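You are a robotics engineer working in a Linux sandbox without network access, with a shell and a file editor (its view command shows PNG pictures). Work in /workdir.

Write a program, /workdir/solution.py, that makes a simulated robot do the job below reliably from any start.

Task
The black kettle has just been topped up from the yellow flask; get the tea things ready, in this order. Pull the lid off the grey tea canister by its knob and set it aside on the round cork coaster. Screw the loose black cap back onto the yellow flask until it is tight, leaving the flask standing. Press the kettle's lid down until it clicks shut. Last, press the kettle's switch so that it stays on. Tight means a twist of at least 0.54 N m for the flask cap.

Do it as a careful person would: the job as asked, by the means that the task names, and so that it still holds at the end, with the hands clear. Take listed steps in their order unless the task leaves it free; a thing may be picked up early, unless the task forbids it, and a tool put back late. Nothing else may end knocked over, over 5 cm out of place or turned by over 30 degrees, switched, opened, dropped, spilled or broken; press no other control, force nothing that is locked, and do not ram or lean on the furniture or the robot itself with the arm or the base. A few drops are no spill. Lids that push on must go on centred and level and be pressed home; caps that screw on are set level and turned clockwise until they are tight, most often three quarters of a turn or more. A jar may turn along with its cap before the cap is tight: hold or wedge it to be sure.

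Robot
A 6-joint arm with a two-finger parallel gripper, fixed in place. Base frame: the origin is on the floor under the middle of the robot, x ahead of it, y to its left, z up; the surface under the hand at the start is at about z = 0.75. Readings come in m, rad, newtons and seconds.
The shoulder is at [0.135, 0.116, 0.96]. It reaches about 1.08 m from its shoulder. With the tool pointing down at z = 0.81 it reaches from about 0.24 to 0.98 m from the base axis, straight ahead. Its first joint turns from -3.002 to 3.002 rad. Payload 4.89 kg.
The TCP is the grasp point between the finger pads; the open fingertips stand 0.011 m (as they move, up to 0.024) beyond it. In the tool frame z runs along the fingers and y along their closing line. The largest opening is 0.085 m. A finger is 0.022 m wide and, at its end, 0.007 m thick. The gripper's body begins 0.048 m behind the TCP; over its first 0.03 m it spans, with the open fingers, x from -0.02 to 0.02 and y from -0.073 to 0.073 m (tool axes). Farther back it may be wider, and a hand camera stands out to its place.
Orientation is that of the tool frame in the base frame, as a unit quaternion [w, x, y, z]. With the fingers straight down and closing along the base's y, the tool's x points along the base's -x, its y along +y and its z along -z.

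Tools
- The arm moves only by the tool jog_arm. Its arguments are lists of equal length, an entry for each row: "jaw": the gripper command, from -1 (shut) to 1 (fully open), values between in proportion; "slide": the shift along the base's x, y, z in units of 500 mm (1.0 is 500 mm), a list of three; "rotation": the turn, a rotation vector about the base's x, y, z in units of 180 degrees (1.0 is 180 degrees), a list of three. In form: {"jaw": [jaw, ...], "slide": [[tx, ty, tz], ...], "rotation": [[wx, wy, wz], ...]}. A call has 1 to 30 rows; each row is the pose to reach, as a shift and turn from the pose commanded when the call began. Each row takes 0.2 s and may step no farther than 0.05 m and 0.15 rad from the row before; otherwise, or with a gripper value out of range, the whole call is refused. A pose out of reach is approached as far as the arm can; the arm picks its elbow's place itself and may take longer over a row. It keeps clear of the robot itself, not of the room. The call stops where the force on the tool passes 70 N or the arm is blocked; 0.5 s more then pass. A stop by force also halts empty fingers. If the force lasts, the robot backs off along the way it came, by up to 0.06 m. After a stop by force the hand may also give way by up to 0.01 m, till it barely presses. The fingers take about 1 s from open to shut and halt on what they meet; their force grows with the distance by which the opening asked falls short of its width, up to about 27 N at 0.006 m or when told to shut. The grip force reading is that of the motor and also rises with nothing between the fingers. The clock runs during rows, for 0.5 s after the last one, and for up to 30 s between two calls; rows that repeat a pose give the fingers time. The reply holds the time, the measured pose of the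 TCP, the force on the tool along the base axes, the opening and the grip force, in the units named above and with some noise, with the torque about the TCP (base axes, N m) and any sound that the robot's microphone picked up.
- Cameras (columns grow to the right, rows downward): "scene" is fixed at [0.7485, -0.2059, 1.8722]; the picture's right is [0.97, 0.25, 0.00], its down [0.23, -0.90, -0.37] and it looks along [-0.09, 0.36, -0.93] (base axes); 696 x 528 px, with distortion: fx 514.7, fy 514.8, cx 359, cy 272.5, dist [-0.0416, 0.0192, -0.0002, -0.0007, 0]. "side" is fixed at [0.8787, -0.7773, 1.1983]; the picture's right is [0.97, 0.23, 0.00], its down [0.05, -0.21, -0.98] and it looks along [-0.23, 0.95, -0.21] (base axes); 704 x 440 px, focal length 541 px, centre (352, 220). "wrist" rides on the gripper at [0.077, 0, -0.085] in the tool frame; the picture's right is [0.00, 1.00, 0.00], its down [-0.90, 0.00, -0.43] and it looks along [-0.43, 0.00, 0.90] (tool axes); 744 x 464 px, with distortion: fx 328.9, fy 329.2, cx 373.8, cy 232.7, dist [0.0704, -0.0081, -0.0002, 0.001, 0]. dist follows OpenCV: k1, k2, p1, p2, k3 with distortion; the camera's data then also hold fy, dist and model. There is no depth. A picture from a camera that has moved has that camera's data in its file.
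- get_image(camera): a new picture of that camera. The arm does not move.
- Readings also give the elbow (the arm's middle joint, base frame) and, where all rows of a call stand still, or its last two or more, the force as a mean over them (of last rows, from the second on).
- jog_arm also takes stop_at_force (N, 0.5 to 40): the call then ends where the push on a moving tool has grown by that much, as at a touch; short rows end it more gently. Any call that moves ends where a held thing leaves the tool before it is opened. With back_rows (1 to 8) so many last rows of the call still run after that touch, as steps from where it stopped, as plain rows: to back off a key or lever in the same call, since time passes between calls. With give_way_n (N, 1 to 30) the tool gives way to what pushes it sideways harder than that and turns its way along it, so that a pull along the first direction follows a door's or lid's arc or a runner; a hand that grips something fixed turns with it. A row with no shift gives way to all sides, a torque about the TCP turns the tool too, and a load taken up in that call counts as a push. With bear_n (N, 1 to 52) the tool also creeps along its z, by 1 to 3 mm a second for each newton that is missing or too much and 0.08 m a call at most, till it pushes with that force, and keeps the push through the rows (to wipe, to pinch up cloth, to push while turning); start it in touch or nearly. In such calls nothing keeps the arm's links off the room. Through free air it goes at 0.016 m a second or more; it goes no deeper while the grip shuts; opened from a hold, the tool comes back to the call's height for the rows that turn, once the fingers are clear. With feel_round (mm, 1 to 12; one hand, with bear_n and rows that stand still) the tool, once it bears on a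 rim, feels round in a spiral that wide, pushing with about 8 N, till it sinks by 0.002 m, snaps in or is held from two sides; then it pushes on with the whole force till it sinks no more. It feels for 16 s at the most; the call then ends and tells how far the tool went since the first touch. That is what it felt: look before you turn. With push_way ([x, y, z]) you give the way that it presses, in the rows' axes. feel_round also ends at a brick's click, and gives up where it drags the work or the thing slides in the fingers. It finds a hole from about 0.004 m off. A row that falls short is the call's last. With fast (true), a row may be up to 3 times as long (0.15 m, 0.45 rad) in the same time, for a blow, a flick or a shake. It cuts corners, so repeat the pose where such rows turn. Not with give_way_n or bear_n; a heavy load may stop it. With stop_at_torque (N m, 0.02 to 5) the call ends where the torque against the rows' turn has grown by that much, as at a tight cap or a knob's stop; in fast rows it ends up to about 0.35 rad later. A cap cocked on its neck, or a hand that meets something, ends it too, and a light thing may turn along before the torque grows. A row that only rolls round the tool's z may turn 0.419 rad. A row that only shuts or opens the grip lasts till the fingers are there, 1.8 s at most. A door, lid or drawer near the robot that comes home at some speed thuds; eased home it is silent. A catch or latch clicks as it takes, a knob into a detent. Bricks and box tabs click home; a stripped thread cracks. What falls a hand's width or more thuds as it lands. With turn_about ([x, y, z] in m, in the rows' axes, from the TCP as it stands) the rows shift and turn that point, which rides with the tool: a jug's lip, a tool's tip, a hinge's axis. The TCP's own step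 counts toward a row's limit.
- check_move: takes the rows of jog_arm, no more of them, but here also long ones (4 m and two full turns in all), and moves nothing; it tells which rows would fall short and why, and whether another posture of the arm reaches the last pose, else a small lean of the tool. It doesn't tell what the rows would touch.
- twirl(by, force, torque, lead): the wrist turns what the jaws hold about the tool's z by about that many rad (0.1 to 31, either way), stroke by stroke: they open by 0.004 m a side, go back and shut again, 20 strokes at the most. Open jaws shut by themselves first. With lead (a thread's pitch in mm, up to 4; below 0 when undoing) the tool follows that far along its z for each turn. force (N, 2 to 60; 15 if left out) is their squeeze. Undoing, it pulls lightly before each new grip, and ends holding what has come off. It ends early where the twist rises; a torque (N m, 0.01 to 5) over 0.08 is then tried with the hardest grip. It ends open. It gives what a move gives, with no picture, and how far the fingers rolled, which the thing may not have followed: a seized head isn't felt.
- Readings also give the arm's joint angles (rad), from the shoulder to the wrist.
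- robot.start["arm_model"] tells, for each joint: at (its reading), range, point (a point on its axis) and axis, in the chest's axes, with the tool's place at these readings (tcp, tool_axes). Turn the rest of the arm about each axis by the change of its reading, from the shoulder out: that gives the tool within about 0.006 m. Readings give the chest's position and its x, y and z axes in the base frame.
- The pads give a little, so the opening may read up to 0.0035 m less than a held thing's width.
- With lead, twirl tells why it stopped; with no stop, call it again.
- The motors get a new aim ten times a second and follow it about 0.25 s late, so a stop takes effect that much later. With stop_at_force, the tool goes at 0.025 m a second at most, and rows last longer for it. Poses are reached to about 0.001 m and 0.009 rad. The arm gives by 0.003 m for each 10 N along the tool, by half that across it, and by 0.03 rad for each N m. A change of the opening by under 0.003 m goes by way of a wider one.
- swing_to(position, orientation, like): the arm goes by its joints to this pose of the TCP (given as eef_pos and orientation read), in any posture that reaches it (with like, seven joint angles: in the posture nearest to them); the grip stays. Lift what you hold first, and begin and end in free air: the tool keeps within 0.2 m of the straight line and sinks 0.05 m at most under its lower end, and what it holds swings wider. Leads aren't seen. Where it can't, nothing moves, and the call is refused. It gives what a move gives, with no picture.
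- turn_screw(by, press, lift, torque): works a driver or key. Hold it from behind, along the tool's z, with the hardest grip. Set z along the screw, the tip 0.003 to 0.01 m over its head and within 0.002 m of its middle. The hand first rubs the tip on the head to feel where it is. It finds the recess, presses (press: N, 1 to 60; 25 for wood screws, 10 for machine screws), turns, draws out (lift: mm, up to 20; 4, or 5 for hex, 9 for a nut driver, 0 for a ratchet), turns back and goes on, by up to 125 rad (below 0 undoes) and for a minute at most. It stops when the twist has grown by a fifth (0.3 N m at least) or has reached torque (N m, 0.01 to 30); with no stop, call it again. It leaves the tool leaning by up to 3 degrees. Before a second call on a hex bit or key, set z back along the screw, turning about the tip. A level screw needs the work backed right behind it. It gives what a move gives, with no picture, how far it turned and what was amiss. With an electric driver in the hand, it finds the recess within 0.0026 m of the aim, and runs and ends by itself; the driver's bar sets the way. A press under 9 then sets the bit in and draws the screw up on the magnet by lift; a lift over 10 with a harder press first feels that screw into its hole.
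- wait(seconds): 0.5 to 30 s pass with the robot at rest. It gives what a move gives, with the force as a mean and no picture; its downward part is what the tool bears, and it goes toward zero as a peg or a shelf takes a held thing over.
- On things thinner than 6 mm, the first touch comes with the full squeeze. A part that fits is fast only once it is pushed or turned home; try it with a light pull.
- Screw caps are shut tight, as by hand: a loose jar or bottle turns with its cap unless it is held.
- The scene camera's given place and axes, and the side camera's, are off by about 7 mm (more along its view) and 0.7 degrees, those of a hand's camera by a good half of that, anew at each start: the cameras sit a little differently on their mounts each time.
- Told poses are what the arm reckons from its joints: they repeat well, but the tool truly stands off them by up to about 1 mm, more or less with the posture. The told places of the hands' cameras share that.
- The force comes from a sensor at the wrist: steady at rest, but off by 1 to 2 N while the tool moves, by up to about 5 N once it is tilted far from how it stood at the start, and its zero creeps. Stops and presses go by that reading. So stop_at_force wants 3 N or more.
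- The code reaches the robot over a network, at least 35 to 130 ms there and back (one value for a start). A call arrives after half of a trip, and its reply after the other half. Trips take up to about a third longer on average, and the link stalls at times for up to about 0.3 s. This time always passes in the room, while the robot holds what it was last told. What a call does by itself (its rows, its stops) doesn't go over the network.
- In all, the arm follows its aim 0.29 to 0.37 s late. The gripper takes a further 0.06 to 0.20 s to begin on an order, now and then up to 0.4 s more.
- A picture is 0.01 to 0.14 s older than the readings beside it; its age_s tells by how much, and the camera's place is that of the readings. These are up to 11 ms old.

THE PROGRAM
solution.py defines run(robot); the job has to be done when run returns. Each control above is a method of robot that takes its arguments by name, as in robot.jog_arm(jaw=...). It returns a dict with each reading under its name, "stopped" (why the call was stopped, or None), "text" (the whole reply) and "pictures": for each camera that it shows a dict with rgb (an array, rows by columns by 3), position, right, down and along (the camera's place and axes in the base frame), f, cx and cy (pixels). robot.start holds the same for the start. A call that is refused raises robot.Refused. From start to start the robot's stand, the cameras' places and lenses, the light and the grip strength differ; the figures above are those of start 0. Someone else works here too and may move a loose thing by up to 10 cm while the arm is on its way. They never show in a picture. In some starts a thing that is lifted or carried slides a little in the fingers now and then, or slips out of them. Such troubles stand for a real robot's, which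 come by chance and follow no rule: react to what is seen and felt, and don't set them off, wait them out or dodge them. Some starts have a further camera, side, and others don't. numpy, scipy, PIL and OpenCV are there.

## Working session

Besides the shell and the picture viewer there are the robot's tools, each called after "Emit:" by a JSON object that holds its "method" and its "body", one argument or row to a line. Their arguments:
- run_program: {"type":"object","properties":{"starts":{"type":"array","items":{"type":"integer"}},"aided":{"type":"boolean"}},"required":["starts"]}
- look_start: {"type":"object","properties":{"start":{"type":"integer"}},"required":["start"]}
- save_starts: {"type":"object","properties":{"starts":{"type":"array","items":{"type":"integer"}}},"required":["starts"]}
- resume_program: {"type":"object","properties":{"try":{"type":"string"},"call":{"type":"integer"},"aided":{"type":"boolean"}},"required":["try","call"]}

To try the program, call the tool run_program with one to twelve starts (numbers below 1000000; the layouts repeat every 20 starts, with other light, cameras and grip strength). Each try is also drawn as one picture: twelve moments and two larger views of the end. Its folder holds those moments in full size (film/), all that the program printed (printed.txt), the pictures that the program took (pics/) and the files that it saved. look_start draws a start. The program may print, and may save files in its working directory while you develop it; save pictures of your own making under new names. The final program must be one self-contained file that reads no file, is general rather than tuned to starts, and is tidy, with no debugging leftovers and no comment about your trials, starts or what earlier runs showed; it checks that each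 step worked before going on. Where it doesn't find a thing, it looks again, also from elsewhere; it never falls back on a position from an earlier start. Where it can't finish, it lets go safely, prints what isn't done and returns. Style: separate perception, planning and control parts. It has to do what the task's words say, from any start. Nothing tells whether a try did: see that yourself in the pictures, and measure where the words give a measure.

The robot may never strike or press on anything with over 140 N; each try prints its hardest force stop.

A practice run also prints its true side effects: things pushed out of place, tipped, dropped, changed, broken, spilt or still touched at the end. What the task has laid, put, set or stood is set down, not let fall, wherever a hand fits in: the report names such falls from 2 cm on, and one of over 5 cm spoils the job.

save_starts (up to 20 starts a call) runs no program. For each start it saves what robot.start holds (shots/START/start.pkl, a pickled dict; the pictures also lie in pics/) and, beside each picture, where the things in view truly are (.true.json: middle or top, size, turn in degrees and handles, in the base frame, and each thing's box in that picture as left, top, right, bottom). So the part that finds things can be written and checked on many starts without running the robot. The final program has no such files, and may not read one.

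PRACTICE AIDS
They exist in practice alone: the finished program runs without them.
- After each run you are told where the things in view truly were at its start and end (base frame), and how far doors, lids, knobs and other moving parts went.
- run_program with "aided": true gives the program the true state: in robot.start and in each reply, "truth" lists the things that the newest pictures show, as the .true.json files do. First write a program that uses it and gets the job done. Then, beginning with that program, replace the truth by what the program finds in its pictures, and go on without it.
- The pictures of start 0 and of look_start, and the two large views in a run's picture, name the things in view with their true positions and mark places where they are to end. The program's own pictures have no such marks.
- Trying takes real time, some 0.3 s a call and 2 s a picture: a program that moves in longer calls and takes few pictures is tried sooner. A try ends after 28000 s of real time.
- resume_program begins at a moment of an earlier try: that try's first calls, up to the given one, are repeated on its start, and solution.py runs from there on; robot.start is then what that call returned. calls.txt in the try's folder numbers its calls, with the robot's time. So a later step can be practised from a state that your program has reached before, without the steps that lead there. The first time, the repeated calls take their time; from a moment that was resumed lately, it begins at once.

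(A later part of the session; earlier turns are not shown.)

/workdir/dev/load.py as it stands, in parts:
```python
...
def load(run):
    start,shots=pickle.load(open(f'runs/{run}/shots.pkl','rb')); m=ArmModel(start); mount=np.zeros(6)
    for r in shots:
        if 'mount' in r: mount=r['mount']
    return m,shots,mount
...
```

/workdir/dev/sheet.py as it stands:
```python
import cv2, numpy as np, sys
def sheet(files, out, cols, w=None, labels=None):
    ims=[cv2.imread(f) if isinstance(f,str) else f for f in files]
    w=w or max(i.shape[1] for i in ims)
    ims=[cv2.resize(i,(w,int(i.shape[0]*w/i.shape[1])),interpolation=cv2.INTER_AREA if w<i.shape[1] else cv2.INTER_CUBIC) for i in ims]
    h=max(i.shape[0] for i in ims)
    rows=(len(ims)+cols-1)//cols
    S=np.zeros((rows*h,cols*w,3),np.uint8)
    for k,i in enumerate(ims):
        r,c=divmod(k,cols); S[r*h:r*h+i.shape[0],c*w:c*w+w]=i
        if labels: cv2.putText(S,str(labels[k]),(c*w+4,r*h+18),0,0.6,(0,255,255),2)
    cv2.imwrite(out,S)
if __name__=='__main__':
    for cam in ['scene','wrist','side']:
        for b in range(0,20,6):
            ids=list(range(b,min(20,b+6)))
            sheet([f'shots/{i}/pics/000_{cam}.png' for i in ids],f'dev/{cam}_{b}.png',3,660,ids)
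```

View /workdir/runs/052_start2000/film.png

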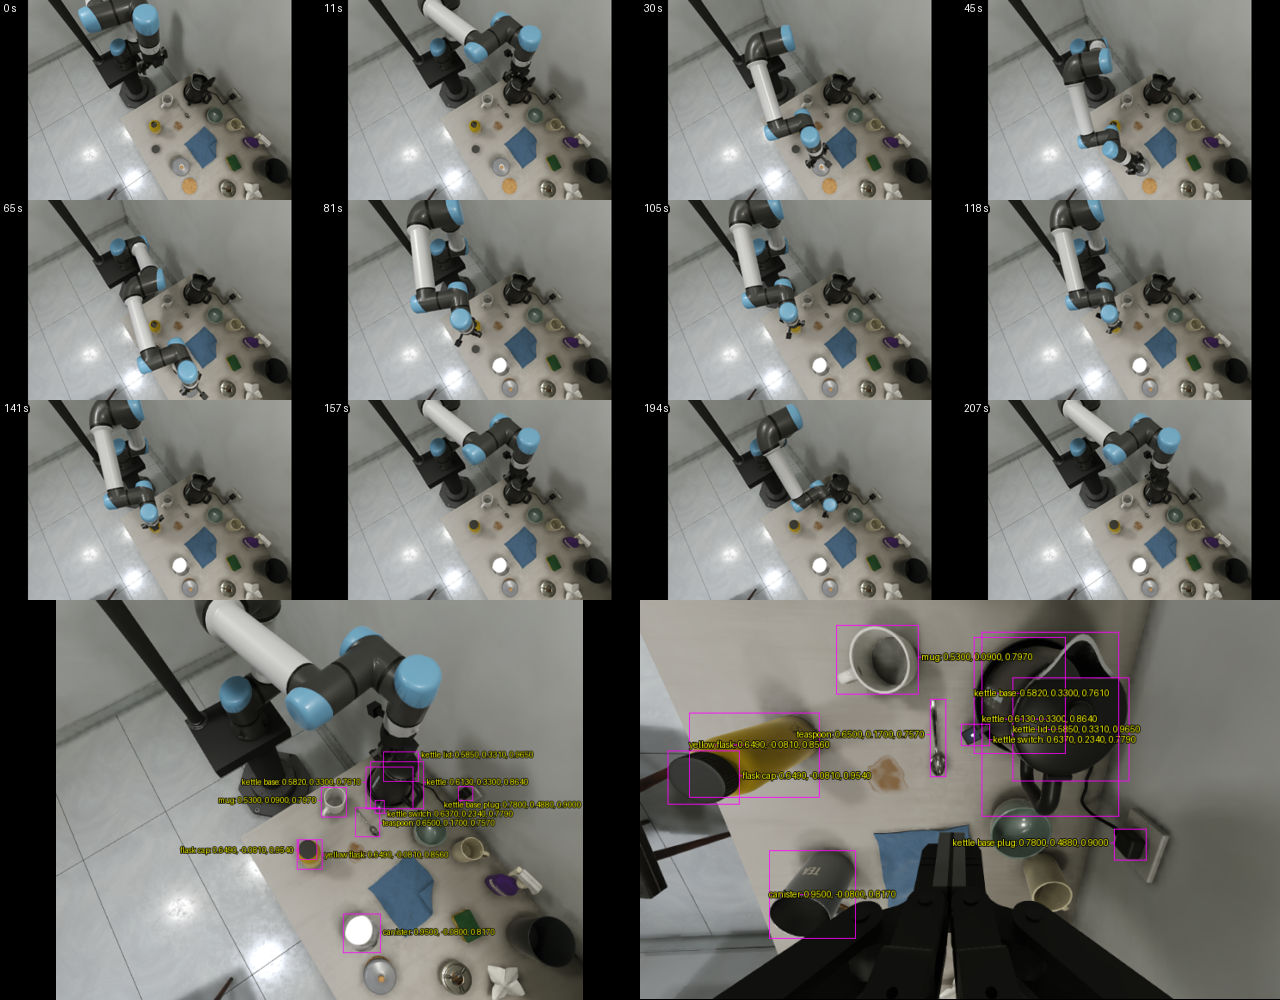

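```bash
cd /workdir && cat > dev/ends2.py <<'E'
import sys,glob,json,cv2,numpy as np
sys.path.insert(0,'dev')
from sheet import sheet
ims=[];names=[]
for run in sorted(glob.glob(f'runs/{sys.argv[1]}_start*')):
    fr=sorted(glob.glob(run+'/film/*.png'))
    a,b=cv2.imread(fr[0]),cv2.imread(fr[-1])
    d=json.load(open(run+'/pics/000_scene.json'))
    n=int(run.split('start')[1])
    # rough place of the coaster for the crop only: the roundest large cork-coloured blob
    f=a.astype(float)+3
    m=((f[...,2]/f[...,1]>1.15)&(f[...,1]/f[...,0]>1.2)&(f[...,1]/f[...,0]<2.1)&(f.mean(2)>70)).astype(np.uint8)
    m=cv2.morphologyEx(cv2.morphologyEx(m,cv2.MORPH_CLOSE,np.ones((3,3))),cv2.MORPH_OPEN,np.ones((5,5)))
    best=None
    for c in cv2.findContours(m,cv2.RETR_EXTERNAL,cv2.CHAIN_APPROX_NONE)[0]:
        (x,y),r=cv2.minEnclosingCircle(c); A=cv2.contourArea(c)
        if 12<r<35 and (best is None or A*(A/r/r)**3>best[0]): best=A*(A/r/r)**3,x,y,r,c
    if best is None: print(run,'no coaster in the first frame'); continue
    _,x,y,r,c=best; k=4; h=45
    def crop(im):
        M=np.float32([[k,0,k*(h-x)],[0,k,k*(h-y)]]); return cv2.warpAffine(im,M,(2*h*k,2*h*k),flags=cv2.INTER_CUBIC)
    A,B=crop(a),crop(b)
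    cv2.polylines(B,[np.int32((c[:,0]-[x,y]+h)*k)],True,(0,255,0),1)
    ims.append(np.hstack([A,B])); names.append(n)
sheet(ims,'dev/lids_052.png',3,500,names)
E
python3 dev/ends2.py 052
```

```text
(no output)
```

View /workdir/dev/lids_052.png

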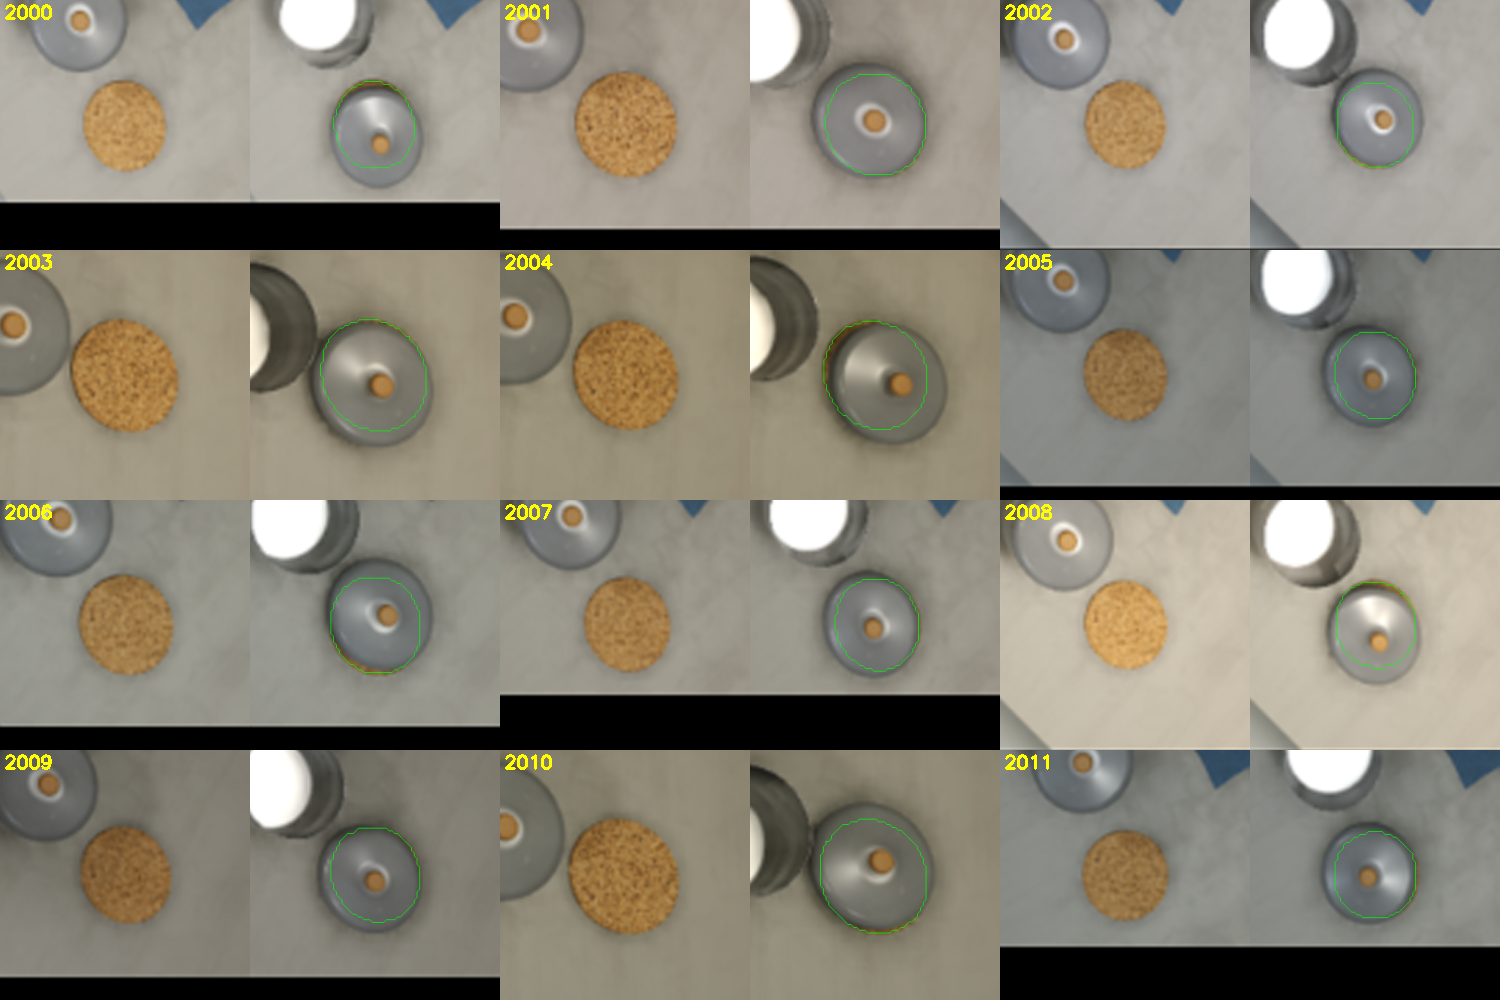

